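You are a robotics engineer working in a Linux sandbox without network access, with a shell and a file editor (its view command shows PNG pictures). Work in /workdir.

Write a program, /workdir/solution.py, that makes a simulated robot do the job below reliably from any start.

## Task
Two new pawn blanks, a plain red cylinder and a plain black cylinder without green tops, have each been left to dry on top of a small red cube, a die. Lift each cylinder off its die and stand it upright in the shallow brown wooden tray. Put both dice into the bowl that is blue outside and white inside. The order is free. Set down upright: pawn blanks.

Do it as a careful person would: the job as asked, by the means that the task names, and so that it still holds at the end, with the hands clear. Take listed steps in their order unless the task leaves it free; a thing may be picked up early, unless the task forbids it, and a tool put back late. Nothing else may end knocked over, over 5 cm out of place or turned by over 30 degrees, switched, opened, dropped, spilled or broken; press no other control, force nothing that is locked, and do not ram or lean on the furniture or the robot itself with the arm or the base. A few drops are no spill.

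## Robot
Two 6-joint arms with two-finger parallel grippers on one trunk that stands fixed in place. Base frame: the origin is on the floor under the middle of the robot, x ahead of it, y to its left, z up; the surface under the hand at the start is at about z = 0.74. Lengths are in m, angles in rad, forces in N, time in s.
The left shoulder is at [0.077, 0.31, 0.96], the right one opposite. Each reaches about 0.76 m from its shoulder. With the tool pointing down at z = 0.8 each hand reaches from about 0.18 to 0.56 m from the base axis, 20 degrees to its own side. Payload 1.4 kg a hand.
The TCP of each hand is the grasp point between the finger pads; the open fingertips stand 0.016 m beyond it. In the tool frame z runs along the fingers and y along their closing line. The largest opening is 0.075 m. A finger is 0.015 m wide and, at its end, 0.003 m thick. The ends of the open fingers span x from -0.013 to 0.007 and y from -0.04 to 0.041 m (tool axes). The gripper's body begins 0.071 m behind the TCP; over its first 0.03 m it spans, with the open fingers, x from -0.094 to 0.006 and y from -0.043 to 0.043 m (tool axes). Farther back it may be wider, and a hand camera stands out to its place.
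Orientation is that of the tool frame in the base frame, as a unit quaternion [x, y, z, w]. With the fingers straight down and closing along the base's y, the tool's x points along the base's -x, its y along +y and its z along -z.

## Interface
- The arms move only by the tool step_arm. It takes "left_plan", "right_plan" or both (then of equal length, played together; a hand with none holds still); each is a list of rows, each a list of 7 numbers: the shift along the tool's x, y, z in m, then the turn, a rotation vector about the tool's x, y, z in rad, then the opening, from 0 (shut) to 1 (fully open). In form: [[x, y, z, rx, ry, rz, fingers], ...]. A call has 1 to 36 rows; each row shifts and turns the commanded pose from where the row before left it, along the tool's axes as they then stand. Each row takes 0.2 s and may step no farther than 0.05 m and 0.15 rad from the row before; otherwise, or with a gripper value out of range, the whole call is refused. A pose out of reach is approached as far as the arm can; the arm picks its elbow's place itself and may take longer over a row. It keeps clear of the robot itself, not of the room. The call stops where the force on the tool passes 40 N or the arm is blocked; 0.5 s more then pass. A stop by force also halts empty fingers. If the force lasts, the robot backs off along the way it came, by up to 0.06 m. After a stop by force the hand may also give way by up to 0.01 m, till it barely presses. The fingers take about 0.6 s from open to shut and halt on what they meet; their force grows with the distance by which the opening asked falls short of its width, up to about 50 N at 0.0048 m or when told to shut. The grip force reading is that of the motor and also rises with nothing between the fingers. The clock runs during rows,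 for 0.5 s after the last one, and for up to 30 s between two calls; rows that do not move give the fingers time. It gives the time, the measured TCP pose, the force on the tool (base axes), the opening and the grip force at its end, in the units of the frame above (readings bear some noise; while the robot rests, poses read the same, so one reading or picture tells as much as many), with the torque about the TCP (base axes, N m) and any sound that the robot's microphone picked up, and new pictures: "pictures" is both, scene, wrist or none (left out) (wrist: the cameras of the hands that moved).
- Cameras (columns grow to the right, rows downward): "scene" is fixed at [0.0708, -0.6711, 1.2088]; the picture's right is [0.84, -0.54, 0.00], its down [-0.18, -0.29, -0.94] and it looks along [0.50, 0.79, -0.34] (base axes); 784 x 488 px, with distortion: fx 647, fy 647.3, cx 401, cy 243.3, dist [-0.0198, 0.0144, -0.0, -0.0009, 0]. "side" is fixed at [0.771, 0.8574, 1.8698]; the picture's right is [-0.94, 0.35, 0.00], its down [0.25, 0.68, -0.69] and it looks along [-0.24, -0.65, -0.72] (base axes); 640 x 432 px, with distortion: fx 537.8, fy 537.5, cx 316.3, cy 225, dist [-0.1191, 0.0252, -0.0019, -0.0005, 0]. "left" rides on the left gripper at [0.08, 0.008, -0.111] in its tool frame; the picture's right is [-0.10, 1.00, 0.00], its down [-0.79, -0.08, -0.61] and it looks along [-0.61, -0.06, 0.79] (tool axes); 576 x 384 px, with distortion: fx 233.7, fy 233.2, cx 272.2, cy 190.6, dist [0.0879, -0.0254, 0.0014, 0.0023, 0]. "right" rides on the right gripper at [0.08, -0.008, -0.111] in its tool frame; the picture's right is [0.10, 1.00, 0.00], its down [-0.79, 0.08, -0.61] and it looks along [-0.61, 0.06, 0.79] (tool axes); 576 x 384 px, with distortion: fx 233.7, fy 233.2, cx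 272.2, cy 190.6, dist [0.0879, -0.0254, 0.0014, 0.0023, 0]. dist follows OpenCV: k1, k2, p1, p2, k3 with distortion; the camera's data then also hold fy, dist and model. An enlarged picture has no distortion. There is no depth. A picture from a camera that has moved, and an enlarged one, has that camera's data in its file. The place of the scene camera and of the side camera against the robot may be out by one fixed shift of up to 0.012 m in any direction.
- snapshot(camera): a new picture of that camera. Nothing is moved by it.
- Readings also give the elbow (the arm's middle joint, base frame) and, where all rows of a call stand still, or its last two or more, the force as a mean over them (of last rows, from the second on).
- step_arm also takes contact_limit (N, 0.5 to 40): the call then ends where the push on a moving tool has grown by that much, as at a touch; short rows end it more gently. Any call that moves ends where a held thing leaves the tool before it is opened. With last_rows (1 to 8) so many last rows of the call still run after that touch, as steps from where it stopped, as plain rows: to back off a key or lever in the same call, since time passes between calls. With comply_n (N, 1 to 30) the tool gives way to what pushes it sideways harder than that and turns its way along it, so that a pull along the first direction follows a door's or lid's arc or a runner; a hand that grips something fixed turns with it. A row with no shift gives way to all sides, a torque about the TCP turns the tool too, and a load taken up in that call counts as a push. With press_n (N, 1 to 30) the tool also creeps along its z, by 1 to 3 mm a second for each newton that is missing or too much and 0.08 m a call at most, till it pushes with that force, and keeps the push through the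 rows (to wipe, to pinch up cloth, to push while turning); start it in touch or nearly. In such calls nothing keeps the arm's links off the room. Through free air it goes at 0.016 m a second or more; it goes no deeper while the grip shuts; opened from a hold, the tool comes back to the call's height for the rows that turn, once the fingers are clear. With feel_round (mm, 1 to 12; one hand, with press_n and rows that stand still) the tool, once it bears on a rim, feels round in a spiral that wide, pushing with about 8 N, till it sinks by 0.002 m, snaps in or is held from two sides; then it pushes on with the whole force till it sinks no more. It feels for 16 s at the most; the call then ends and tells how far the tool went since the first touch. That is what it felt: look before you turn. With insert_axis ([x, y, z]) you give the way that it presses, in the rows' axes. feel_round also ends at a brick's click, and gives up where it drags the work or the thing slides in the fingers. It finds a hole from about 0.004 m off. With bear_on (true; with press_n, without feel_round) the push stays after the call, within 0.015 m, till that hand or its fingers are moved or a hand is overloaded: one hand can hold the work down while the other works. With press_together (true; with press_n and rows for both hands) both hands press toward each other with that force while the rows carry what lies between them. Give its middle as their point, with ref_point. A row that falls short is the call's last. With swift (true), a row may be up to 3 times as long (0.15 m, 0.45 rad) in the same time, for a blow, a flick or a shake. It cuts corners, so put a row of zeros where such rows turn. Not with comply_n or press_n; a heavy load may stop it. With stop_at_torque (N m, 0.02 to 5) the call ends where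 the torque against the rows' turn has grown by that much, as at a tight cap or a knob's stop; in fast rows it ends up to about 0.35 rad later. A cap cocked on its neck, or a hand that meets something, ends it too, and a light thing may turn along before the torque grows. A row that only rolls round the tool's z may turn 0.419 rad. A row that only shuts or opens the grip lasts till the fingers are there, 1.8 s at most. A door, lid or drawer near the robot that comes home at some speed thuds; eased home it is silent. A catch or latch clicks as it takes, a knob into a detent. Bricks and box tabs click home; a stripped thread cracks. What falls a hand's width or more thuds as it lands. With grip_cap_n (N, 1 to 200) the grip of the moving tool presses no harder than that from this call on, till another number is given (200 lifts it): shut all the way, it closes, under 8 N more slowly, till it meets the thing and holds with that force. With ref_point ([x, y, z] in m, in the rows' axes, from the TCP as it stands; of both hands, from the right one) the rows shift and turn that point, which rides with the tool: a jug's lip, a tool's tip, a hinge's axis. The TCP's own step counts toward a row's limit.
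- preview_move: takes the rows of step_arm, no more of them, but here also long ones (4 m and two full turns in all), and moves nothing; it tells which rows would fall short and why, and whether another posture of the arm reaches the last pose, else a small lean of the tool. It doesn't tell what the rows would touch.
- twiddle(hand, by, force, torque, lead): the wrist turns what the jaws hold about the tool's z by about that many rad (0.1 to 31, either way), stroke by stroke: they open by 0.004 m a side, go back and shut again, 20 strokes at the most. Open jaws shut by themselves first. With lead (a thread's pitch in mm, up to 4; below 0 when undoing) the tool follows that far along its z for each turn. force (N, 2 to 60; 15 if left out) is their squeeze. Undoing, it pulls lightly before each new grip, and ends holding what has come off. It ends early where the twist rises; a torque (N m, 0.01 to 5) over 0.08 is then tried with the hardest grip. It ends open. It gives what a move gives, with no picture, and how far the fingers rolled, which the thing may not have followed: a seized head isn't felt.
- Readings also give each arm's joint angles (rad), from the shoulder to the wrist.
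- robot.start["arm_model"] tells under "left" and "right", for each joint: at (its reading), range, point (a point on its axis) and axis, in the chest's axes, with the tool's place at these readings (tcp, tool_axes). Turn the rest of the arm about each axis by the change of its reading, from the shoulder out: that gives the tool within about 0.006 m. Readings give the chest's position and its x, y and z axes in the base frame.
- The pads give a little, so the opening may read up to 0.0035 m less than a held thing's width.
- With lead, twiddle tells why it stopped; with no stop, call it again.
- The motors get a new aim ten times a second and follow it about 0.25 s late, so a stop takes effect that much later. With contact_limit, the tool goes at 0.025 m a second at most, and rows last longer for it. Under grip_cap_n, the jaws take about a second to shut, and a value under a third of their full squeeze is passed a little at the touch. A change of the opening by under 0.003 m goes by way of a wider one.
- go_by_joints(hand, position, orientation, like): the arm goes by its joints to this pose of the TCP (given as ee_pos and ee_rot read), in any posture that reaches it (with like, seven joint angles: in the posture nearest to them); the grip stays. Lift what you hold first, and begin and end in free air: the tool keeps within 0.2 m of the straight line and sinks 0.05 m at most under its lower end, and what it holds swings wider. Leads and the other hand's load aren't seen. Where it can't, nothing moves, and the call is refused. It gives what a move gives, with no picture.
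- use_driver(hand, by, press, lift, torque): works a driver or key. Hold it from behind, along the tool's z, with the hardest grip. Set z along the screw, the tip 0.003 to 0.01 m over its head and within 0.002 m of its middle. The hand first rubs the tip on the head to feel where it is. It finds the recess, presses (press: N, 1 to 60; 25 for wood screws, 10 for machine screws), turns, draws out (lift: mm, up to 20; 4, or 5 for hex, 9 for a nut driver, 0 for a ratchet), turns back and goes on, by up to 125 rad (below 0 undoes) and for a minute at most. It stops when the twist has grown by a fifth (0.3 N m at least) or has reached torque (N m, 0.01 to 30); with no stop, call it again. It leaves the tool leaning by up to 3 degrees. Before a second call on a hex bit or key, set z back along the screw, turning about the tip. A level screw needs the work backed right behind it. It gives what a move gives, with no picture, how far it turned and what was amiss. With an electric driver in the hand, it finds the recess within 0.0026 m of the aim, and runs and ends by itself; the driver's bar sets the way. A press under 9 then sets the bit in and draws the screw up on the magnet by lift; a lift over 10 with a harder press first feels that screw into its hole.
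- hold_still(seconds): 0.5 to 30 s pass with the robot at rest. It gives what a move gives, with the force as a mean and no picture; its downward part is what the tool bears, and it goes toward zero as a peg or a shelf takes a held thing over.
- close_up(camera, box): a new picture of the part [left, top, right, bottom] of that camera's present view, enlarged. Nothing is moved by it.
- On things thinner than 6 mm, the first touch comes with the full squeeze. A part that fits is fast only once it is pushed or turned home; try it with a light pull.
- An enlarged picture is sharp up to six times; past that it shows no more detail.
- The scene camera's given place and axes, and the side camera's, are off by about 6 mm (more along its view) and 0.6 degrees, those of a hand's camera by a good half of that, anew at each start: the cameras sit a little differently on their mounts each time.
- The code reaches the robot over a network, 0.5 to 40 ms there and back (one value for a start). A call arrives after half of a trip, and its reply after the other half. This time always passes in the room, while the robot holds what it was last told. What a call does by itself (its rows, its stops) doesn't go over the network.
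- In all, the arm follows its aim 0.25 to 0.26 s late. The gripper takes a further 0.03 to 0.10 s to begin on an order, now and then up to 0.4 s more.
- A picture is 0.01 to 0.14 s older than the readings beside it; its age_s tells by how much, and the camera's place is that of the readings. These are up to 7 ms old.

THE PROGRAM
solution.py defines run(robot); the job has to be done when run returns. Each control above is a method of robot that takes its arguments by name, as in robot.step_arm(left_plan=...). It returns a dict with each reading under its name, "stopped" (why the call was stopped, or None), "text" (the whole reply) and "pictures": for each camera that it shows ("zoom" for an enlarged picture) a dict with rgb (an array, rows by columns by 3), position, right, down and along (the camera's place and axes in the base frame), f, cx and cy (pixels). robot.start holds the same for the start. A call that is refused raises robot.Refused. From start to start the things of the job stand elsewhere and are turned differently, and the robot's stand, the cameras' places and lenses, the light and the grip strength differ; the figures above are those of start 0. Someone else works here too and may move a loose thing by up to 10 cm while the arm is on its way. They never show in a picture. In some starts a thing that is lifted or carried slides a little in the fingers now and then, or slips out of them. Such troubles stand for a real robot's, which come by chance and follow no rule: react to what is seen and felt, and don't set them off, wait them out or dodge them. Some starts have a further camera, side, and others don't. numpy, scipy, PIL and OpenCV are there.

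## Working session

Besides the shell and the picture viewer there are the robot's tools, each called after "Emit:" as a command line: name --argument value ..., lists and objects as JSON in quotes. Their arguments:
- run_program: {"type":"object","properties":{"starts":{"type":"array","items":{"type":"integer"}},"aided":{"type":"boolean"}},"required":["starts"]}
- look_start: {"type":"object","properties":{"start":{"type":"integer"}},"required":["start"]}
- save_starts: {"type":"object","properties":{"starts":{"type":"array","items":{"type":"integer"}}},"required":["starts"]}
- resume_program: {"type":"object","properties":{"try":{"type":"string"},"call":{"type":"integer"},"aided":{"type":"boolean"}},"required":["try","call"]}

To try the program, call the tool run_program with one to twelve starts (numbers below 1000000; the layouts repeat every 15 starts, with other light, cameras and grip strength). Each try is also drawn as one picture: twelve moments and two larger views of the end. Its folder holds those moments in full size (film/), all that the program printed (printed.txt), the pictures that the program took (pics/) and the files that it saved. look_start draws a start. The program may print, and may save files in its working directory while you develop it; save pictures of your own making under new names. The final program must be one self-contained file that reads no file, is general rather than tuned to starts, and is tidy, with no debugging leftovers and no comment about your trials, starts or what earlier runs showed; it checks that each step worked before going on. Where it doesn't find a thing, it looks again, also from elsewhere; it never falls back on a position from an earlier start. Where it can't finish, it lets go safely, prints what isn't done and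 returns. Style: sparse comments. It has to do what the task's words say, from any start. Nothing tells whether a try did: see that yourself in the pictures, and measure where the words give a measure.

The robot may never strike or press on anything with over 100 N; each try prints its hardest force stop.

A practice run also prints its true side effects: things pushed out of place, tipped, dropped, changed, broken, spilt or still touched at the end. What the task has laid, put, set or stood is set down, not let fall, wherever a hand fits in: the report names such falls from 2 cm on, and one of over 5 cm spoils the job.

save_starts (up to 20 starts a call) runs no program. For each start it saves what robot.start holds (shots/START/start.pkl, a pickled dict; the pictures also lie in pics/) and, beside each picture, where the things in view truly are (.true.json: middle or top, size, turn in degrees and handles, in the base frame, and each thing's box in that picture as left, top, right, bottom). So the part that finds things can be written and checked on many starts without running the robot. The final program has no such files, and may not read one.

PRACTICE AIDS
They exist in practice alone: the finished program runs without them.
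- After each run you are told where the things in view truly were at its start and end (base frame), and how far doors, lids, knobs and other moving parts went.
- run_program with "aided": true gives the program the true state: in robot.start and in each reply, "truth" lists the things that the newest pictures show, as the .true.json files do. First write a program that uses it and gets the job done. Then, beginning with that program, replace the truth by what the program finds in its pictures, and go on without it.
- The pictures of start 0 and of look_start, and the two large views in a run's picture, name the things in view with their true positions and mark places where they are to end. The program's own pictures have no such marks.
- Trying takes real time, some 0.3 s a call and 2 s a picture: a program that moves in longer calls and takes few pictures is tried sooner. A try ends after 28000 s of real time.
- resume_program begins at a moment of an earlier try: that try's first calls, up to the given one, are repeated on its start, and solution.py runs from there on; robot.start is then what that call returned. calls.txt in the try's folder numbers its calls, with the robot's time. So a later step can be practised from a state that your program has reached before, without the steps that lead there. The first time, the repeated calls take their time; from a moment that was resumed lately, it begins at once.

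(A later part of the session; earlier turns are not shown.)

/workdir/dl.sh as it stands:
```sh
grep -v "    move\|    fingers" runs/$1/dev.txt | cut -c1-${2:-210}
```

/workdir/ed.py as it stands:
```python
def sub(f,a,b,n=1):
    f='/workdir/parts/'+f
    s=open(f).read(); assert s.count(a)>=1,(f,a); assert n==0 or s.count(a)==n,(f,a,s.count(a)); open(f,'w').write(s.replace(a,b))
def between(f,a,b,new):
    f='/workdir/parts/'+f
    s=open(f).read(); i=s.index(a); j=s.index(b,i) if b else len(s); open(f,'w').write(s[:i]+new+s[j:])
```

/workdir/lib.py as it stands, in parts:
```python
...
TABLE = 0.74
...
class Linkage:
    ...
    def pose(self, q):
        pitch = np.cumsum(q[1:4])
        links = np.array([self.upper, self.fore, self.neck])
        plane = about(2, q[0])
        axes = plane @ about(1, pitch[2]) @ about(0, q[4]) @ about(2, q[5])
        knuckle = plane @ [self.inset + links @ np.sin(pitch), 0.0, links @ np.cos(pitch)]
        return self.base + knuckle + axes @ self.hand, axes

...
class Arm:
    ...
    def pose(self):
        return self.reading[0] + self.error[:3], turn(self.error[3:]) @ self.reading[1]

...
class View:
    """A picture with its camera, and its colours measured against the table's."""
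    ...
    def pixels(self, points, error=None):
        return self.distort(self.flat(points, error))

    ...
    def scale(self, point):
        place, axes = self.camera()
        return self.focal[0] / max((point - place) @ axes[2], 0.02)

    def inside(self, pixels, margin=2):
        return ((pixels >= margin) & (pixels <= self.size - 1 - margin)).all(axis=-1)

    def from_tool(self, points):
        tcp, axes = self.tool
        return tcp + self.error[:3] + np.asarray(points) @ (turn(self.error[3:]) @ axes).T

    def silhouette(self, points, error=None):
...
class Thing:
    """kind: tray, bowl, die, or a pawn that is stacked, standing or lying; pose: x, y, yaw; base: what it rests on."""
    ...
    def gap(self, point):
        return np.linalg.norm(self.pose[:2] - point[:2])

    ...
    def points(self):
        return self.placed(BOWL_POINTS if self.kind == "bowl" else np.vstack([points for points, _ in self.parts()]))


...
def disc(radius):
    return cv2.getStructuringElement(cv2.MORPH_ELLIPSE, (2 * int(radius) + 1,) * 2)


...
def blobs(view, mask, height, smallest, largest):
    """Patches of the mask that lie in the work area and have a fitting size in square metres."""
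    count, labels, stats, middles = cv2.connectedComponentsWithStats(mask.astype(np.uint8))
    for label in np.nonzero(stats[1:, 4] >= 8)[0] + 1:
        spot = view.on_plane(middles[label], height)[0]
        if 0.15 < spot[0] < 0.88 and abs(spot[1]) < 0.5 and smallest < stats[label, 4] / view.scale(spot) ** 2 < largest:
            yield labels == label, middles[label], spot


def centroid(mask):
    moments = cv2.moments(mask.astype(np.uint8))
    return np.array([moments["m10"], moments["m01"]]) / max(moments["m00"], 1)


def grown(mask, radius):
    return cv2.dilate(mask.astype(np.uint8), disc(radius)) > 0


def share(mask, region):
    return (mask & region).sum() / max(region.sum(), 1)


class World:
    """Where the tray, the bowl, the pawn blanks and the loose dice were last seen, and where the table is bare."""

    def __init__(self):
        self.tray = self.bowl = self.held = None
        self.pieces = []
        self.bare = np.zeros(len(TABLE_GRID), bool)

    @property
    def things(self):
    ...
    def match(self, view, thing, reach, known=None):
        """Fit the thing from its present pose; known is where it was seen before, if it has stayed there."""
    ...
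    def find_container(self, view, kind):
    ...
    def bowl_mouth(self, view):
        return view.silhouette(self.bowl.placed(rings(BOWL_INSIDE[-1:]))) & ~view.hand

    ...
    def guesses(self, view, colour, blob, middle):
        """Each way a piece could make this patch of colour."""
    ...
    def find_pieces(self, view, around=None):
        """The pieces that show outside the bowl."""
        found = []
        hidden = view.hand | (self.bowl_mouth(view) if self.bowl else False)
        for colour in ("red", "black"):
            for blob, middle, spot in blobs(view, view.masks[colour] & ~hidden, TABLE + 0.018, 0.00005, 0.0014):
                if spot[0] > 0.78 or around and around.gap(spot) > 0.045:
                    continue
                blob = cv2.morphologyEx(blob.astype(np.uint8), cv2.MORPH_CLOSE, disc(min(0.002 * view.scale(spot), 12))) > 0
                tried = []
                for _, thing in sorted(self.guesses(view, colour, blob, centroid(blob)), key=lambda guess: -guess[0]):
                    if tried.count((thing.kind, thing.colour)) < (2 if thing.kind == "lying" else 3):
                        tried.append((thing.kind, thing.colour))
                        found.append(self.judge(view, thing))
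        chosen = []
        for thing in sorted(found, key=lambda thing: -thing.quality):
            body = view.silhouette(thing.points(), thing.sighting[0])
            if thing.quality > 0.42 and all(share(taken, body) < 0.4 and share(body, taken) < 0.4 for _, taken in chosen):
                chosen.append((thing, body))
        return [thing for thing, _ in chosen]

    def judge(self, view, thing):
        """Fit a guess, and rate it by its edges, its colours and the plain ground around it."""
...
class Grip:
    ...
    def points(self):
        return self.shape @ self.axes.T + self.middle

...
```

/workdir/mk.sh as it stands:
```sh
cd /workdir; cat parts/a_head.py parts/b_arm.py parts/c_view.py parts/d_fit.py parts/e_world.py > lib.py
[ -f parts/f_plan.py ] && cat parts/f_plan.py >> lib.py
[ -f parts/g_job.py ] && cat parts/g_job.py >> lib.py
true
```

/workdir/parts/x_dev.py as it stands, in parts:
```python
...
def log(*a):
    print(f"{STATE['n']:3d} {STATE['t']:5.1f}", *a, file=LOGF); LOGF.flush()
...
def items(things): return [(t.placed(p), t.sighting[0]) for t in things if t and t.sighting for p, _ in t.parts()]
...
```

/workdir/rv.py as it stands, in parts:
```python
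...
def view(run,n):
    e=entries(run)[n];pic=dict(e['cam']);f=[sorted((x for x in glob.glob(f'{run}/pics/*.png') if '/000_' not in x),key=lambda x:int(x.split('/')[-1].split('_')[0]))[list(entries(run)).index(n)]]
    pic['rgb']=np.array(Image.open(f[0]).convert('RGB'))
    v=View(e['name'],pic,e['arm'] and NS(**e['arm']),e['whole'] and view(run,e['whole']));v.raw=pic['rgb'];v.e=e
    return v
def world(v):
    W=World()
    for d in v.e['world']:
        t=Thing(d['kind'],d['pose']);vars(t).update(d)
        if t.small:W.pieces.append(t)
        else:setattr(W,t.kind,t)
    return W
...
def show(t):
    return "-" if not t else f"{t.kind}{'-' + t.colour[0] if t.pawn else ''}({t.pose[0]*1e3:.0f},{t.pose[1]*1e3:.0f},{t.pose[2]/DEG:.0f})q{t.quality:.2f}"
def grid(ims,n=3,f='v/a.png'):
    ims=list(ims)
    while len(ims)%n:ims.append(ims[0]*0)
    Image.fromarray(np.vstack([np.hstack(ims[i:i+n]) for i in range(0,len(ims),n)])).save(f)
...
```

```bash
cd /workdir && sh dl.sh 019_start66 170 | grep -v "scan\|count\|anchor\|press\|TRUE" | head -120
```

```text
  2   0.0 mount right True [-2.1 -4.6 -0.1]
  4   0.0 mount left True [0.9 0.2 0.1]
  8   4.7  examine 8 stacked-r(480,110,84)q0.92 -> stacked-r(479,110,-0)q0.86
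  9   4.7  examine 9 stacked-b(483,-38,-7)q0.72 -> stacked-b(483,-39,-1)q0.79
  9   4.7 GRASP stacked-r(479,110,-0)q0.86 4.9 ('left', -24, 45, 0.046) 2.0s
 12   9.8  examine 12 stacked-r(481,107,-6)q0.87 -> stacked-r(481,105,0)q0.89
 12   9.8 GRASP stacked-r(481,105,0)q0.89 5.3 ('left', -25, 45, 0.046) 1.0s
 15  13.2  refine 15 True stacked-r(481,105,-4)q0.89 q0.90/1 change [-1.3  0.1 -2.5] d[0.4 0.9 3.5] w[-0.3 -0.3  0.9]
 18  14.8  refine 18 True stacked-r(482,103,-2)q0.89 q0.81/1 change [ 2.0 -1.5 -1.4] d[-0.4  1.4  4.5] w[-0.2 -0.4  0.8]
 24  19.5  in hand 24 fill 0.95 met 0.94/1 w 17.4 middle [2.1 0.0 9.5] change [0.0 0.0 0.0] upright 45.2 change 0.0
 24  19.5 DELIVER 2.2 tray standing (array([725.2, 161.1, 745.0]), -12, 48) 0.0s
 25  21.2 FAULT ('red pawn blank', 1, 0.5) [580.1 138.1 808.5]
 27  23.8 SETBACK injected drop
 33  28.5  examine 33 lying-r(668,99,7)q0.86 -> lying-r(668,99,7)q0.84
 33  28.5 GRASP lying-r(668,99,7)q0.84 23.7 ('left', 1, 45, 0.046) 0.8s
 36  31.7  examine 36 lying-r(667,97,7)q0.95 -> lying-r(666,97,7)q0.86
 36  31.7 GRASP lying-r(666,97,7)q0.86 22.9 ('left', 7, 45, 0.046) 0.8s
 39  34.7  refine 39 True lying-r(666,95,7)q0.86 q0.89/1 change [-1.0 -1.7  1.0] d[-0.2  4.4 -1.0] w[-0.6 -1.0  0.6]
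 42  36.3  refine 42 True lying-r(664,94,7)q0.86 q0.66/1 change [-1.8 -1.1 -2.7] d[0.7 4.5 1.8] w[-0.5 -1.3  0.6]
 48  41.1  in hand 48 fill 0.93 met 0.75/1 w 17.0 middle [-4.8  0.4 13.5] change [-2.1  0.4 -1.9] upright -40.6 change 4.5
 48  41.1 DELIVER 14.7 table standing (array([440.0,  40.0, 740.0]), -134, -35) 0.2s
 51  48.9  in hand 51 fill 0.98 met 0.88/1 w 17.0 middle [-6.2  0.1 17.3] change [-1.4 -0.3  3.8] upright -37.1 change 3.5
 51  48.9 DELIVER 12.5 table standing (array([380.0, 120.0, 740.0]), -89, -37) 0.1s
 55  52.3  in hand 55 fill 0.94 met 0.87/1 w 17.0 middle [-6.2  0.1 17.3] change [0.0 0.0 0.0] upright -37.1 change 0.0
 60  60.9  touch rel. expected [ 0.6 -1.2 11.6] d[0.1 0.6 0.2] w[-0.3 -0.9  0.4]
 66  68.5  examine 66 standing-r(380,118,-0)q0.97 -> standing-r(380,116,-0)q0.92
 66  68.5 GRASP standing-r(380,116,-0)q0.92 5.7 ('left', -30, 45, 0.046) 2.5s
 69  72.8  examine 69 standing-r(378,115,-0)q0.98 -> standing-r(377,114,-0)q0.95
 69  72.8 GRASP standing-r(377,114,-0)q0.95 5.4 ('left', -30, 48, 0.046) 1.1s
 72  76.2  refine 72 True standing-r(377,114,-0)q0.95 q0.97/1 change [ 2.7  0.5 -4.9] d[0.1 0.7 3.7] w[-0.9 -1.3 -0.4]
 75  77.9  refine 75 True standing-r(376,114,-0)q0.95 q0.62/10 change [-1.3  0.3 -0.9] d[0.6 0.7 4.5] w[-1.2 -2.0 -0.3]
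 84  85.0  in hand 84 fill 0.94 met 0.95/1 w 17.0 middle [ 0.8 -0.0  9.6] change [0.0 0.0 0.0] upright 47.8 change 0.0
 84  85.0 DELIVER 2.6 tray standing (array([727.5, 155.0, 745.0]), -12, 51) 0.0s
 87  88.0  in hand 87 fill 0.95 met 0.43/1 w 17.0 middle [ 0.8 -0.0  9.6] change [0.0 0.0 0.0] upright 47.8 change 0.0
 87  88.0 DELIVER 2.8 tray standing (array([731.8, 151.7, 745.0]), -12, 51) 0.0s
 91  90.1  in hand 91 fill 0.96 met 0.74/1 w 17.0 middle [ 0.8 -0.0  9.6] change [0.0 0.0 0.0] upright 47.8 change 0.0
 94  94.3  touch rel. expected [ 3.6 -1.4  1.2] d[-1.7  2.8  3.6] w[-0.1 -0.5 -0.2]
100 100.8  examine 100 standing-r(737,150,0)q0.99 -> standing-r(737,150,0)q0.98
100 100.8 GRASP stacked-b(485,-46,3)q0.91 12.7 ('left', -39, 42, 0.046) 2.7s
103 106.3  examine 103 stacked-b(483,-47,-4)q0.79 -> stacked-b(482,-48,1)q0.64
103 106.3 GRASP stacked-b(482,-48,1)q0.64 9.6 ('left', -39, 48, 0.046) 1.2s
106 109.7  refine 106 True stacked-b(482,-47,-8)q0.64 q0.86/1 change [ 1.2  1.9 -3.6] d[ 1.0 -0.7  2.9] w[-0.3 -0.1 -0.2]
109 111.3  refine 109 True stacked-b(483,-48,-8)q0.64 q0.74/1 change [ 2.3 -1.8 -0.5] d[ 0.1 -0.1  3.8] w[ 0.0 -0.0 -0.2]
114 115.3  in hand 114 fill 0.92 met 0.94/1 w 17.0 middle [ 1.2 -0.0  8.9] change [0.0 0.0 0.0] upright 47.5 change 0.0
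114 115.3 DELIVER 6.1 tray standing (array([721.5, 103.0, 745.0]), -17, 51) 0.1s
117 118.0  in hand 117 fill 0.93 met 0.65/1 w 17.0 middle [ 1.2 -0.0  8.9] change [0.0 0.0 0.0] upright 47.5 change 0.0
117 118.0 DELIVER 9.2 tray standing (array([722.9, 102.0, 745.0]), -2, 54) 0.1s
121 120.3  in hand 121 fill 0.95 met 0.97/1 w 17.0 middle [ 1.2 -0.0  8.9] change [0.0 0.0 0.0] upright 47.5 change 0.0
124 124.6  touch rel. expected [ 4.1 -0.2  1.4] d[-1.2  1.1  2.3] w[-0.9 -0.2 -0.1]
130 130.1  examine 130 standing-r(737,151,0)q0.98 -> standing-r(738,151,0)q0.97
131 130.1  examine 131 standing-b(726,105,0)q0.99 -> standing-b(726,106,-0)q0.99
131 130.1 GRASP die(481,105,-2)q0.67 6.1 ('right', 82, 33, 0.046) 0.5s
135 139.7  examine 135 die(479,107,0)q0.82 -> die(479,109,89)q0.91
135 139.7 GRASP die(479,109,89)q0.91 4.8 ('right', 89, 30, 0.046) 0.2s
138 141.9  refine 138 True die(478,110,89)q0.91 q0.88/1 change [-2.6  0.5  0.1] d[ 3.6 -3.3 -6.5] w[-3.1  1.6 -0.7]
141 143.5  refine 141 True die(477,112,88)q0.91 q0.86/1 change [-1.1  0.6 -3.3] d[ 3.8 -4.5 -4.0] w[-3.0  1.7 -0.5]
147 149.1 DELIVER 1.9 bowl die (array([666.0, -71.3, 748.0]), 21, 39) 0.2s
148 151.0 FAULT ('die', 1, 0.5) [553.7  11.0 813.7]
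150 153.3 SETBACK injected drop
173 188.4  examine 173 die(539,40,36)q0.54 -> die(539,40,36)q0.72
173 188.4 GRASP die(480,-44,-1)q0.66 4.6 ('right', -1, 30, 0.046) 0.5s
177 195.8  examine 177 die(481,-43,-4)q0.93 -> die(482,-41,88)q0.88
177 195.8 GRASP die(482,-41,88)q0.88 4.2 ('right', -2, 30, 0.046) 0.2s
180 198.2  refine 180 True die(480,-41,87)q0.88 q0.88/1 change [-3.8 -1.3  5.5] d[ 2.9 -2.4 -5.6] w[-1.0  2.6  0.0]
183 199.6  refine 183 True die(481,-41,87)q0.88 q0.88/1 change [ 1.8 -1.2 -1.0] d[ 2.1 -1.9 -5.1] w[-1.4  2.5  0.0]
189 205.2 DELIVER 1.8 bowl die (array([652.8, -70.3, 748.0]), 21, 36) 0.2s
192 207.5  examine 192 standing-r(744,163,-0)q0.55 -> standing-r(740,161,-0)q0.54
193 207.5  examine 193 standing-b(729,114,0)q0.53 -> standing-b(726,113,0)q0.67
193 207.5 DELIVER 1.9 bowl die (array([661.1, -69.1, 748.0]), 21, 39) 0.1s
199 214.9  touch rel. expected [ 2.3  0.1 -2.7] d[ -0.5  -0.1 -11.8] w[-1.7  2.6  0.4]
205 220.7 GRASP die(540,46,34)q0.67 7.1 ('right', 34, 30, 0.046) 0.6s
209 223.3  examine 209 lying-r(743,162,31)q0.79 -> standing-r(737,159,-0)q0.90
210 223.3  examine 210 die(539,48,34)q0.70 -> die(539,49,34)q0.87
210 223.3 GRASP die(539,49,34)q0.87 7.0 ('right', 34, 30, 0.046) 0.3s
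213 225.8  refine 213 True die(539,48,33)q0.87 q0.92/1 change [-0.3 -3.5  2.1] d[ 1.2  1.6 -8.3] w[-1.9  2.3  0.7]
216 227.4  refine 216 True die(540,48,33)q0.87 q0.93/1 change [ 0.2 -0.2 -2.2] d[ 0.6  1.4 -6.7] w[-2.0  2.2  0.7]
222 232.8 DELIVER 4.5 bowl die (array([642.7, -70.1, 748.0]), 22, 30) 0.2s
226 235.2  examine 226 standing-b(725,111,-0)q0.70 -> standing-b(726,112,-0)q0.84
226 235.2 DELIVER 4.5 bowl die (array([643.7, -72.4, 748.0]), 21, 30) 0.2s
232 241.8  touch rel. expected [-4.4 -1.0 -7.3] d[ -1.3   2.5 -11.8] w[-1.8  2.5  0.7]
242 255.9  examine 242 standing-r(737,153,0)q0.99 -> standing-r(736,154,0)q0.98
243 255.9  examine 243 standing-b(725,109,-0)q0.99 -> standing-b(724,109,-0)q0.99
244 260.1 END
```

View /workdir/runs/019_start66/film.png

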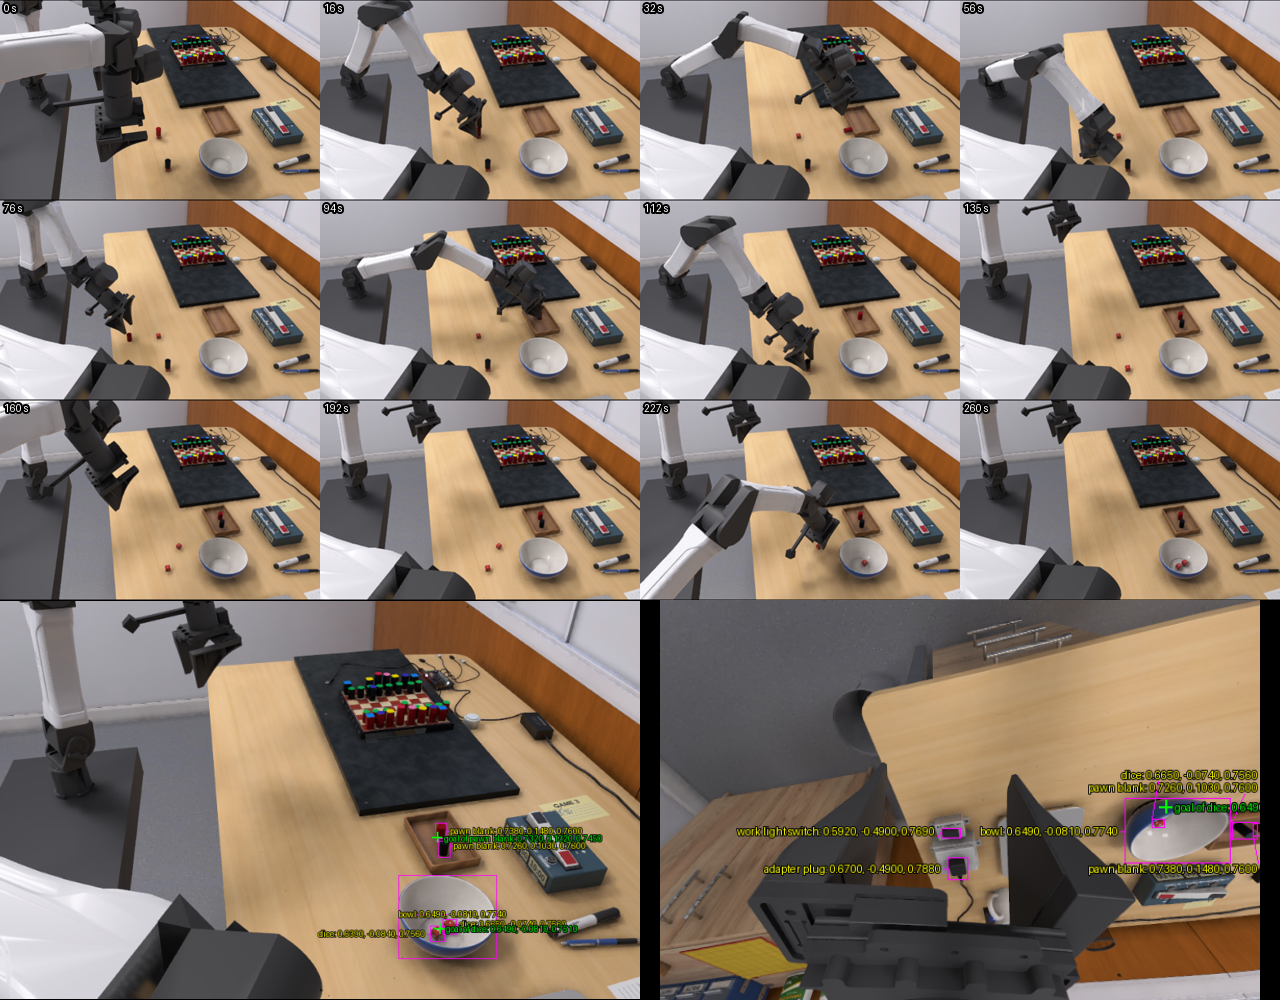

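```bash
cd /workdir && sh dl.sh 019_start66 220 | awk '$1>=148 && $1<=175'; python3 rv.py runs/019_start66 $(sh dl.sh 019_start66 220 | awk '$1>=150 && $1<=173 && $3=="scan"{print $4}' | head -9)
```

```text
148 151.0 FAULT ('die', 1, 0.5) [553.7  11.0 813.7]
150 153.3 SETBACK injected drop
155 157.5  count 155 0 0.00
155 157.5 scan 155 right tray(731,133,92)q0.95 bowl(648,-72,0)q0.89 standing-b(725,105,0)q0.98 die(483,-45,91)q0.90 standing-r(737,149,0)q0.83 d[  4.3  -1.3 -10.0] w[-2.1  1.8  0.4]
157 160.0  count 157 0 0.00
157 160.0 scan 157 right tray(729,133,90)q0.96 bowl(644,-73,-0)q0.93 standing-b(722,105,-2)q0.98 standing-r(736,149,-2)q0.83 d[ 7.0 -1.0 -7.3] w[-2.5  2.1  0.0]
160 167.7 scan 160 left bowl(646,-77,0)q0.64 tray(729,132,91)q0.89 standing-b(723,104,0)q0.99 standing-r(735,148,0)q0.99 d[-0.7  2.9  2.4] w[-0.9 -1.0 -1.7]
162 170.3  count 162 0 0.00
162 170.3 scan 162 left tray(730,133,91)q0.98 bowl(646,-78,0)q0.77 standing-b(723,104,0)q0.99 standing-r(735,148,0)q0.84 d[-1.5  2.1 -1.5] w[-1.1 -0.7 -1.7]
165 177.8  count 165 0 0.00
165 177.8 scan 165 right tray(732,133,92)q0.97 bowl(647,-77,0)q0.91 d[ 4.2  0.8 -7.5] w[-1.7  3.1  0.5]
167 179.7  count 167 0 0.00
167 179.7 scan 167 right bowl(646,-78,-0)q0.82 die(482,-46,-1)q0.59 d[ 4.5  2.4 -5.2] w[-1.6  2.5  0.7]
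169 181.8  count 169 0 0.00
169 181.8 scan 169 right bowl(645,-75,-0)q0.97 die(480,-44,-1)q0.73 d[ 4.3 -1.6 -2.0] w[-2.0  2.1  0.1]
173 188.4  examine 173 die(539,40,36)q0.54 -> die(539,40,36)q0.72
173 188.4 scan 172 left bowl(644,-74,-0)q0.77 tray(729,134,90)q0.94 standing-b(722,106,-1)q0.99 standing-r(734,150,-1)q0.84 die(480,-44,-1)q0.66 die(539,40,36)q0.72 d[ 1.7 -0.3  3.2] w[-1.0 -0.9 -1.8]
173 188.4 GRASP die(480,-44,-1)q0.66 4.6 ('right', -1, 30, 0.046) 0.5s
```

View /workdir/v/a.png

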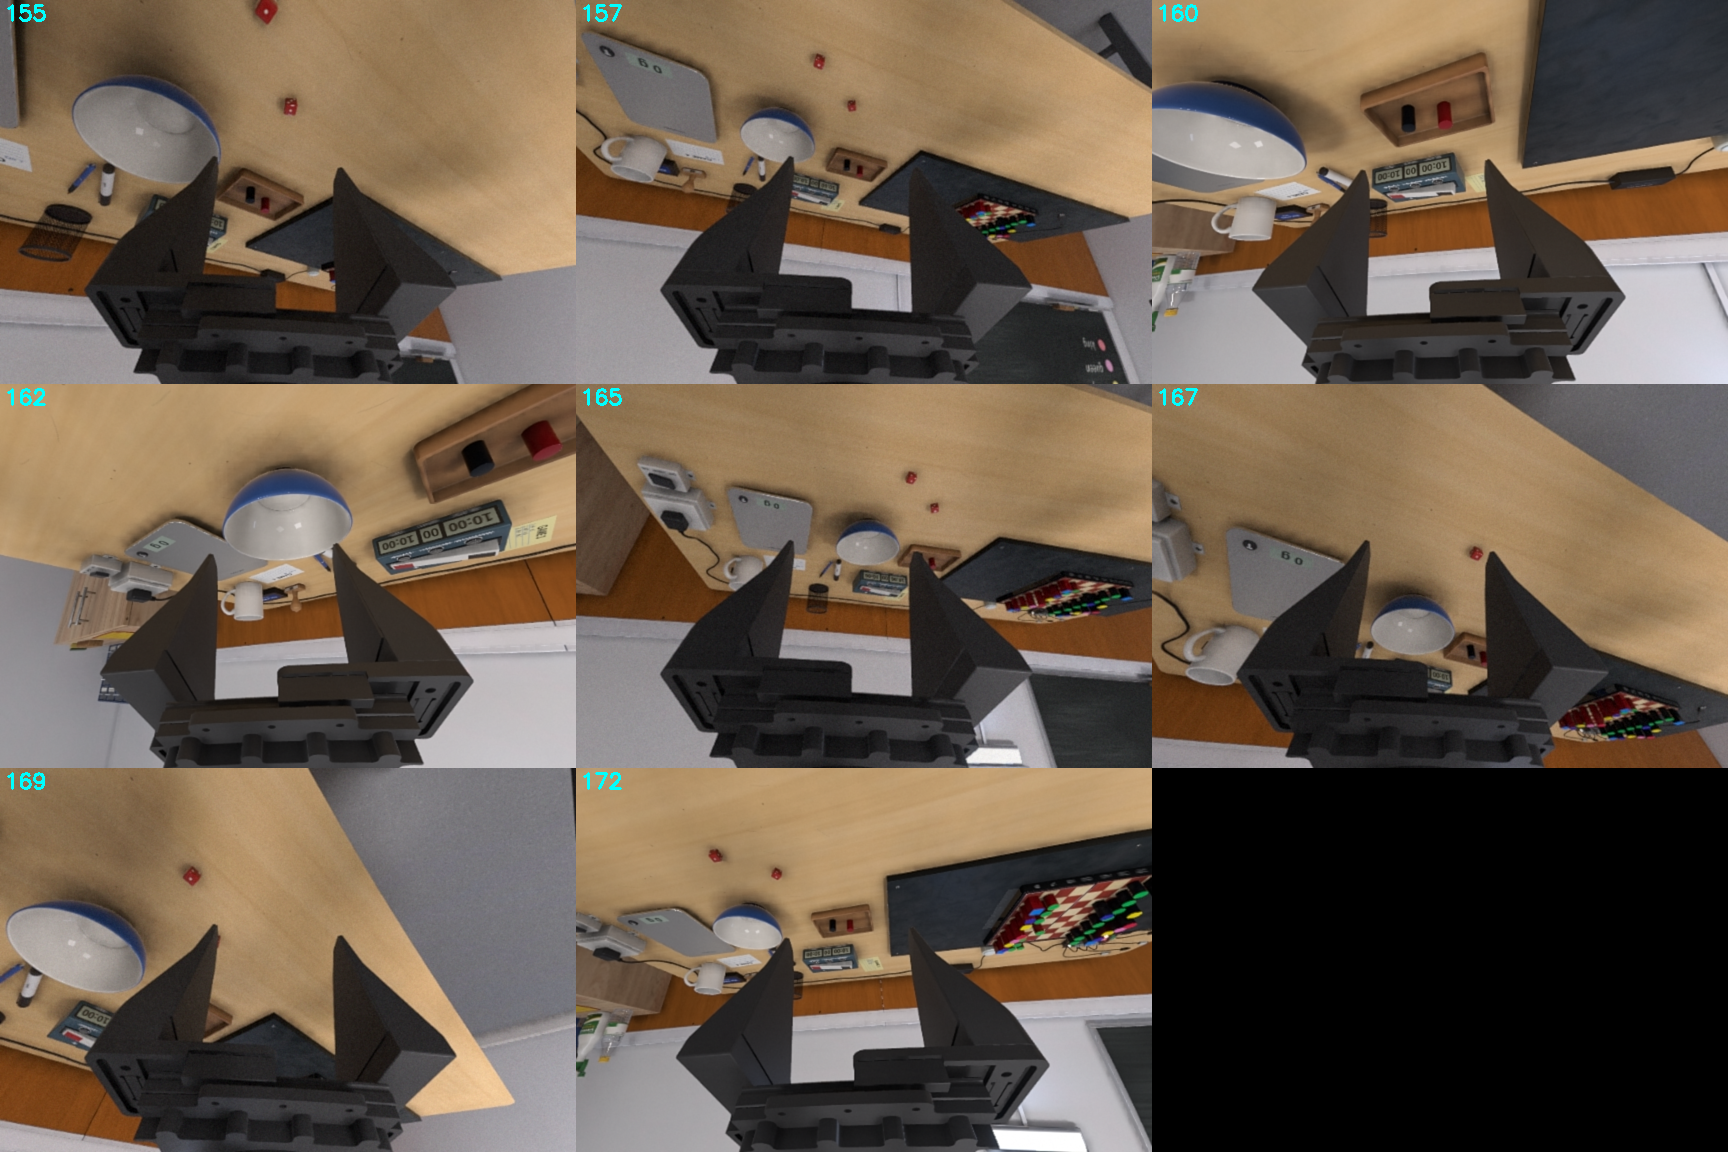

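```bash
cd /workdir && cat > dbg10.py <<'E'
import sys
from rv import *
run=sys.argv[1]
for n in map(int,sys.argv[2:]):
    v=view(run,n);W=world(v)
    W.find_container(v,'bowl');W.find_container(v,'tray')
    hidden=v.hand|W.bowl_mouth(v)
    print('view',n)
    for blob,middle,spot in blobs(v,v.masks['red']&~hidden,TABLE+.018,.00005,.0014):
        print(' blob',middle.round(),spot.round(3),blob.sum(),'scale',v.scale(spot))
        blob = cv2.morphologyEx(blob.astype(np.uint8), cv2.MORPH_CLOSE, disc(min(0.002 * v.scale(spot), 12))) > 0
        for o,t in sorted(W.guesses(v,'red',blob,centroid(blob)),key=lambda g:-g[0])[:5]:
            s=show(t);W.match(v,t,max(0.0035*v.scale(t.foot),3));q=t.quality;W.judge(v,t)
            print('   ',round(o,2),s,'match',round(q,2),show(t))
E
python3 dbg10.py runs/019_start66 155 157 165
```

```text
view 155
 blob [266.  10.] [ 0.48  -0.042  0.758] 312 scale 1128.795206118185
    0.68 die(483,-40,30)q0.00 match 0.9 die(482,-45,2)q0.91
    0.68 stacked-b(483,-40,30)q0.00 match 0.18 stacked-b(483,-40,8)q0.00
    0.67 die(483,-40,60)q0.00 match 0.91 die(482,-45,92)q0.90
    0.67 stacked-b(483,-40,60)q0.00 match 0.0 stacked-b(483,-40,60)q0.00
    0.65 die(483,-40,0)q0.00 match 0.9 die(482,-45,2)q0.90
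 blob [290. 107.] [0.538 0.039 0.758] 84 scale 818.1869310803735
 blob [265. 204.] [0.74  0.152 0.758] 94 scale 491.719533323029
    0.7 die(747,157,30)q0.00 match 0.78 die(738,151,31)q0.56
    0.67 lying-r(746,156,40)q0.00 match 0.84 lying-r(743,154,36)q0.80
    0.63 lying-r(746,156,20)q0.00 match 0.84 lying-r(743,154,36)q0.80
    0.62 die(747,157,60)q0.00 match 0.78 die(739,151,32)q0.56
    0.62 die(747,157,0)q0.00 match 0.77 die(738,151,31)q0.56
view 157
 blob [243.  62.] [ 0.471 -0.04   0.758] 58 scale 615.6764908012359
 blob [276. 106.] [0.531 0.042 0.758] 25 scale 513.1656494886478
 blob [283. 171.] [0.74  0.153 0.758] 41 scale 351.5867722918602
    0.64 die(748,157,30)q0.00 match 0.8 die(736,151,28)q0.55
    0.58 die(748,157,0)q0.00 match 0.8 die(737,152,22)q0.61
    0.58 die(748,157,60)q0.00 match 0.8 die(736,151,28)q0.55
    0.53 lying-r(746,156,20)q0.00 match 0.81 lying-r(742,154,23)q0.73
    0.51 lying-r(746,156,40)q0.00 match 0.8 lying-r(742,154,23)q0.73
view 165
 blob [335.  94.] [ 0.474 -0.049  0.758] 40 scale 543.9815389322763
 blob [359. 123.] [0.532 0.033 0.758] 13 scale 471.745424993523
```

```bash
cd /workdir && cat > dbg11.py <<'E'
from rv import *
run='runs/019_start66';ims=[]
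for n,c in [(155,(290,107)),(157,(243,62)),(157,(276,106)),(165,(335,94)),(165,(359,123)),(172,(200,106))]:
    v=view(run,n);s=np.s_[c[1]-16:c[1]+16,c[0]-16:c[0]+16]
    logs=np.log(v.rgb+8);warm=logs[...,0]-logs[...,1]-v.table[0]
    row=[v.raw[s]]+[np.repeat((m[s]*255).astype(np.uint8)[...,None],3,2) for m in (v.masks['red'],warm>.4,v.masks['reddish'],np.clip(warm,0,1))]
    ims.append(cv2.resize(np.vstack(row),None,fx=6,fy=6,interpolation=cv2.INTER_NEAREST))
grid(ims,6)
E
python3 dbg11.py
```

```text
(no output)
```

View /workdir/v/a.png

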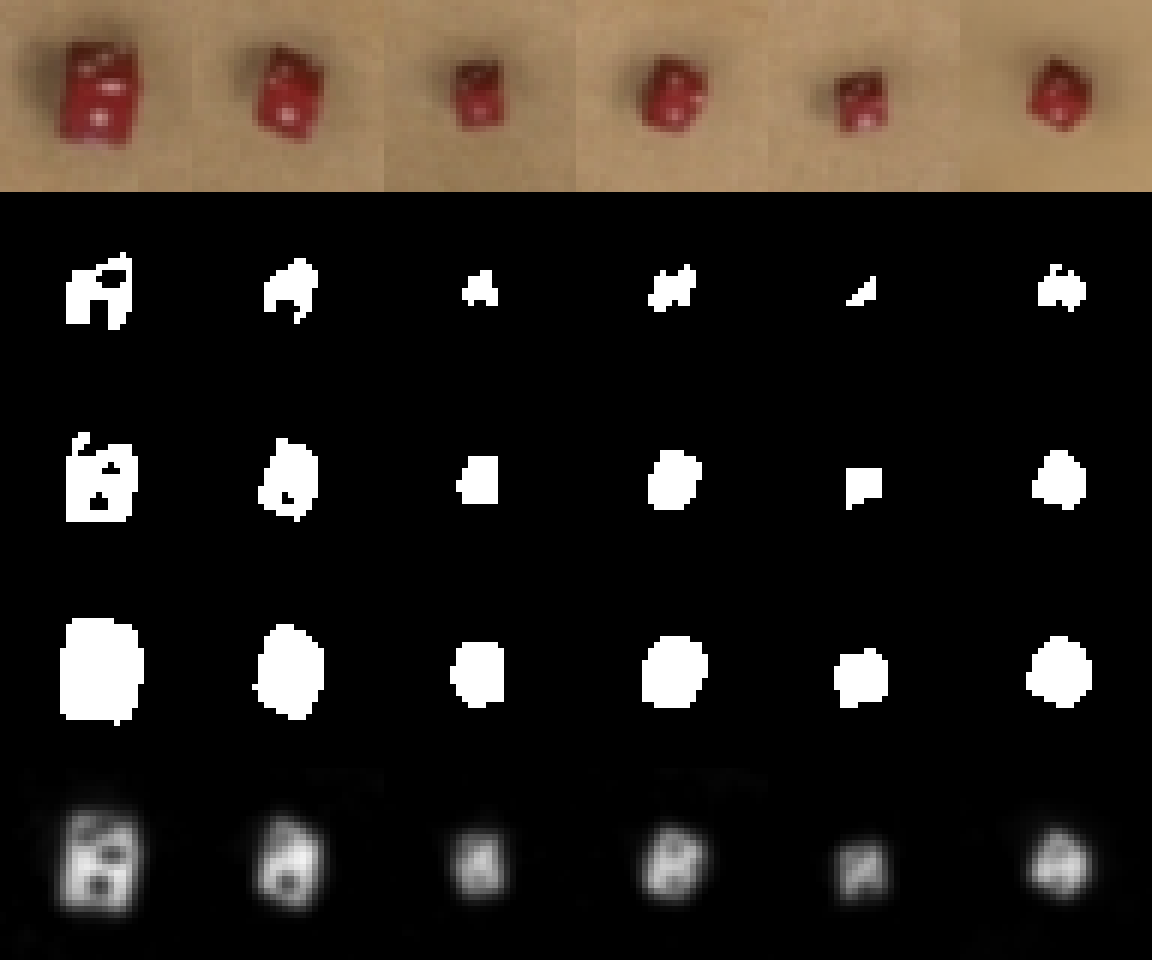

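```bash
cd /workdir && nproc && cp lib.py lib_old.py && python3 - <<'E'
from ed import *
sub('e_world.py','''                blob = cv2.morphologyEx(blob.astype(np.uint8), cv2.MORPH_CLOSE, disc(min(0.002 * view.scale(spot), 12))) > 0
''','''                blob = completed(view, blob, colour, min(0.002 * view.scale(spot), 12))
''')
sub('e_world.py','''class World:
''','''def completed(view, blob, colour, pip):
    """The patch with what pips and gloss have paled, unless the ground is reddish as well."""
    near, reddish = grown(blob, 3 + pip), view.masks["reddish"]
    if colour == "red" and share(reddish, grown(near, 2) & ~near) < 0.3:
        blob = near & reddish & ~view.hand
    return cv2.morphologyEx(blob.astype(np.uint8), cv2.MORPH_CLOSE, disc(pip)) > 0


class World:
''')
sub('e_world.py','stats[1:, 4] >= 8','stats[1:, 4] >= 5')
sub('e_world.py','TABLE + 0.018, 0.00005, 0.0014','TABLE + 0.018, 0.00003, 0.0014')
E
sh mk.sh; cat > ev3.py <<'E'
import sys,glob,pickle,importlib,numpy as np
from multiprocessing import Pool
from types import SimpleNamespace as NS
from PIL import Image
def job(a):
    libname,run=a;L=importlib.import_module(libname);E=pickle.load(open(run+'/views.pkl','rb'));out=[]
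    files=sorted((x for x in glob.glob(f'{run}/pics/*.png') if '/000_' not in x),key=lambda x:int(x.split('/')[-1].split('_')[0]))
    scans={int(l.split()[3]) for l in open(run+'/dev.txt') if l.split()[2:3]==['scan']}
    for e,f in zip(E,files):
        if e['n'] not in scans or not e.get('world'):continue
        pic=dict(e['cam'],rgb=np.array(Image.open(f).convert('RGB')))
        v=L.View(e['name'],pic,e['arm'] and NS(**e['arm']));W=L.World()
        for d in e['world']:
            t=L.Thing(d['kind'],d['pose']);vars(t).update(d)
            if t.small:W.pieces.append(t)
            else:setattr(W,t.kind,t)
        if e['grip']:
            g=e['grip'];P=(L.PAWN_POINTS if g['kind']!='die' else L.DIE_POINTS)@g['axes'].T
            v.hand|=v.silhouette(v.from_tool(g['middle']+1.35*P))
        W.find_container(v,'bowl');W.find_container(v,'tray')
        found=W.find_pieces(v);hid=v.hand|(v.silhouette(W.bowl.points()) if W.bowl else False)
        for p in W.pieces:
            if v.inside(v.pixels(p.points()),5).all() and L.share(hid,L.grown(v.silhouette(p.points()),3))<0.02:
                m=[t for t in found if t.gap(p.foot)<.025]
                out.append((run[5:],e['n'],p.kind+'-'+p.colour[0],'miss' if not m else 'ok' if (m[0].kind,m[0].colour)==(p.kind,p.colour) else 'wrong',round(v.scale(p.foot))))
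        for t in found:
            if all(t.gap(p.foot)>.025 for p in W.pieces):out.append((run[5:],e['n'],t.kind+'-'+t.colour[0],'extra',tuple((t.pose[:2]*1e3).round())))
    return out
if __name__=='__main__':
    runs=sorted(sum((glob.glob(f'runs/{a}*') for a in sys.argv[2:]),[]))
    R=sum(Pool().map(job,[(sys.argv[1],r) for r in runs],1),[])
    pickle.dump(R,open(f'v/ev3_{sys.argv[1]}.pkl','wb'))
    from collections import Counter
    for k,n in sorted(Counter((r[2],r[3]) for r in R).items()):print(k,n)
E
export OMP_NUM_THREADS=1 OPENBLAS_NUM_THREADS=1; time python3 ev3.py lib_old 016 019; time python3 ev3.py lib 016 019
```

```text
2
('die-r', 'extra') 7
('die-r', 'miss') 10
('die-r', 'ok') 101
('lying-b', 'extra') 2
('lying-r', 'extra') 4
('lying-r', 'ok') 3
('stacked-b', 'ok') 41
('stacked-b', 'wrong') 6
('stacked-r', 'extra') 4
('stacked-r', 'ok') 23
('standing-b', 'extra') 1
('standing-b', 'miss') 5
('standing-b', 'ok') 106
('standing-b', 'wrong') 2
('standing-r', 'extra') 1
('standing-r', 'miss') 2
('standing-r', 'ok') 111
('standing-r', 'wrong') 12
('die-r', 'extra') 8
('die-r', 'miss') 1
('die-r', 'ok') 110
('lying-b', 'extra') 2
('lying-r', 'extra') 4
('lying-r', 'ok') 3
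('stacked-b', 'ok') 41
('stacked-b', 'wrong') 6
('stacked-r', 'extra') 4
('stacked-r', 'ok') 23
('standing-b', 'extra') 1
('standing-b', 'miss') 5
('standing-b', 'ok') 106
('standing-b', 'wrong') 2
('standing-r', 'extra') 1
('standing-r', 'miss') 2
('standing-r', 'ok') 112
('standing-r', 'wrong') 11
real	0m34.338s
user	1m6.807s
sys	0m0.368s

real	0m38.169s
user	1m13.616s
sys	0m0.211s
```

```bash
cd /workdir && python3 -c "
import pickle
for r in pickle.load(open('v/ev3_lib.pkl','rb')):
    if r[3]!='ok':print(r)
"
```

```text
('016_start71', 13, 'stacked-r', 'extra', (np.float64(388.0), np.float64(61.0)))
('016_start71', 134, 'standing-r', 'wrong', 557)
('016_start72', 88, 'standing-b', 'miss', 765)
('016_start72', 99, 'standing-b', 'miss', 572)
('016_start72', 117, 'standing-b', 'miss', 690)
('016_start72', 127, 'standing-b', 'miss', 581)
('016_start74', 42, 'standing-r', 'wrong', 683)
('016_start75', 46, 'lying-b', 'extra', (np.float64(730.0), np.float64(195.0)))
('016_start75', 74, 'standing-r', 'wrong', 662)
('016_start75', 87, 'die-r', 'extra', (np.float64(505.0), np.float64(-115.0)))
('016_start75', 151, 'standing-r', 'wrong', 711)
('016_start76', 15, 'stacked-r', 'extra', (np.float64(381.0), np.float64(95.0)))
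('016_start77', 15, 'stacked-b', 'wrong', 665)
('016_start77', 15, 'stacked-r', 'extra', (np.float64(380.0), np.float64(105.0)))
('016_start77', 19, 'stacked-b', 'wrong', 1060)
('016_start77', 111, 'standing-r', 'wrong', 677)
('016_start79', 93, 'standing-r', 'miss', 956)
('016_start79', 107, 'standing-r', 'wrong', 676)
('016_start79', 121, 'standing-r', 'miss', 898)
('016_start79', 134, 'standing-r', 'wrong', 707)
('016_start80', 118, 'die-r', 'extra', (np.float64(619.0), np.float64(125.0)))
('016_start81', 120, 'standing-r', 'wrong', 631)
('016_start81', 135, 'standing-b', 'miss', 804)
('016_start81', 135, 'standing-b', 'extra', (np.float64(722.0), np.float64(119.0)))
('019_start61', 32, 'lying-r', 'extra', (np.float64(426.0), np.float64(117.0)))
('019_start61', 51, 'stacked-b', 'wrong', 1143)
('019_start61', 155, 'die-r', 'extra', (np.float64(449.0), np.float64(14.0)))
('019_start62', 15, 'stacked-b', 'wrong', 673)
('019_start62', 15, 'stacked-r', 'extra', (np.float64(379.0), np.float64(105.0)))
('019_start62', 19, 'stacked-b', 'wrong', 1068)
('019_start62', 19, 'lying-b', 'extra', (np.float64(623.0), np.float64(257.0)))
('019_start62', 73, 'standing-r', 'extra', (np.float64(405.0), np.float64(154.0)))
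('019_start62', 128, 'die-r', 'extra', (np.float64(415.0), np.float64(-17.0)))
('019_start62', 131, 'standing-r', 'wrong', 682)
('019_start64', 14, 'stacked-b', 'wrong', 546)
('019_start64', 69, 'lying-r', 'extra', (np.float64(495.0), np.float64(99.0)))
('019_start64', 100, 'die-r', 'miss', 579)
('019_start64', 100, 'die-r', 'extra', (np.float64(457.0), np.float64(100.0)))
('019_start64', 157, 'die-r', 'extra', (np.float64(540.0), np.float64(-11.0)))
('019_start66', 32, 'lying-r', 'extra', (np.float64(668.0), np.float64(99.0)))
('019_start66', 155, 'die-r', 'extra', (np.float64(541.0), np.float64(43.0)))
('019_start66', 157, 'standing-r', 'wrong', 351)
('019_start66', 157, 'standing-b', 'wrong', 364)
('019_start66', 172, 'standing-r', 'wrong', 373)
('019_start66', 172, 'standing-b', 'wrong', 376)
('019_start66', 172, 'die-r', 'extra', (np.float64(539.0), np.float64(40.0)))
('019_start66', 207, 'lying-r', 'extra', (np.float64(743.0), np.float64(162.0)))
```

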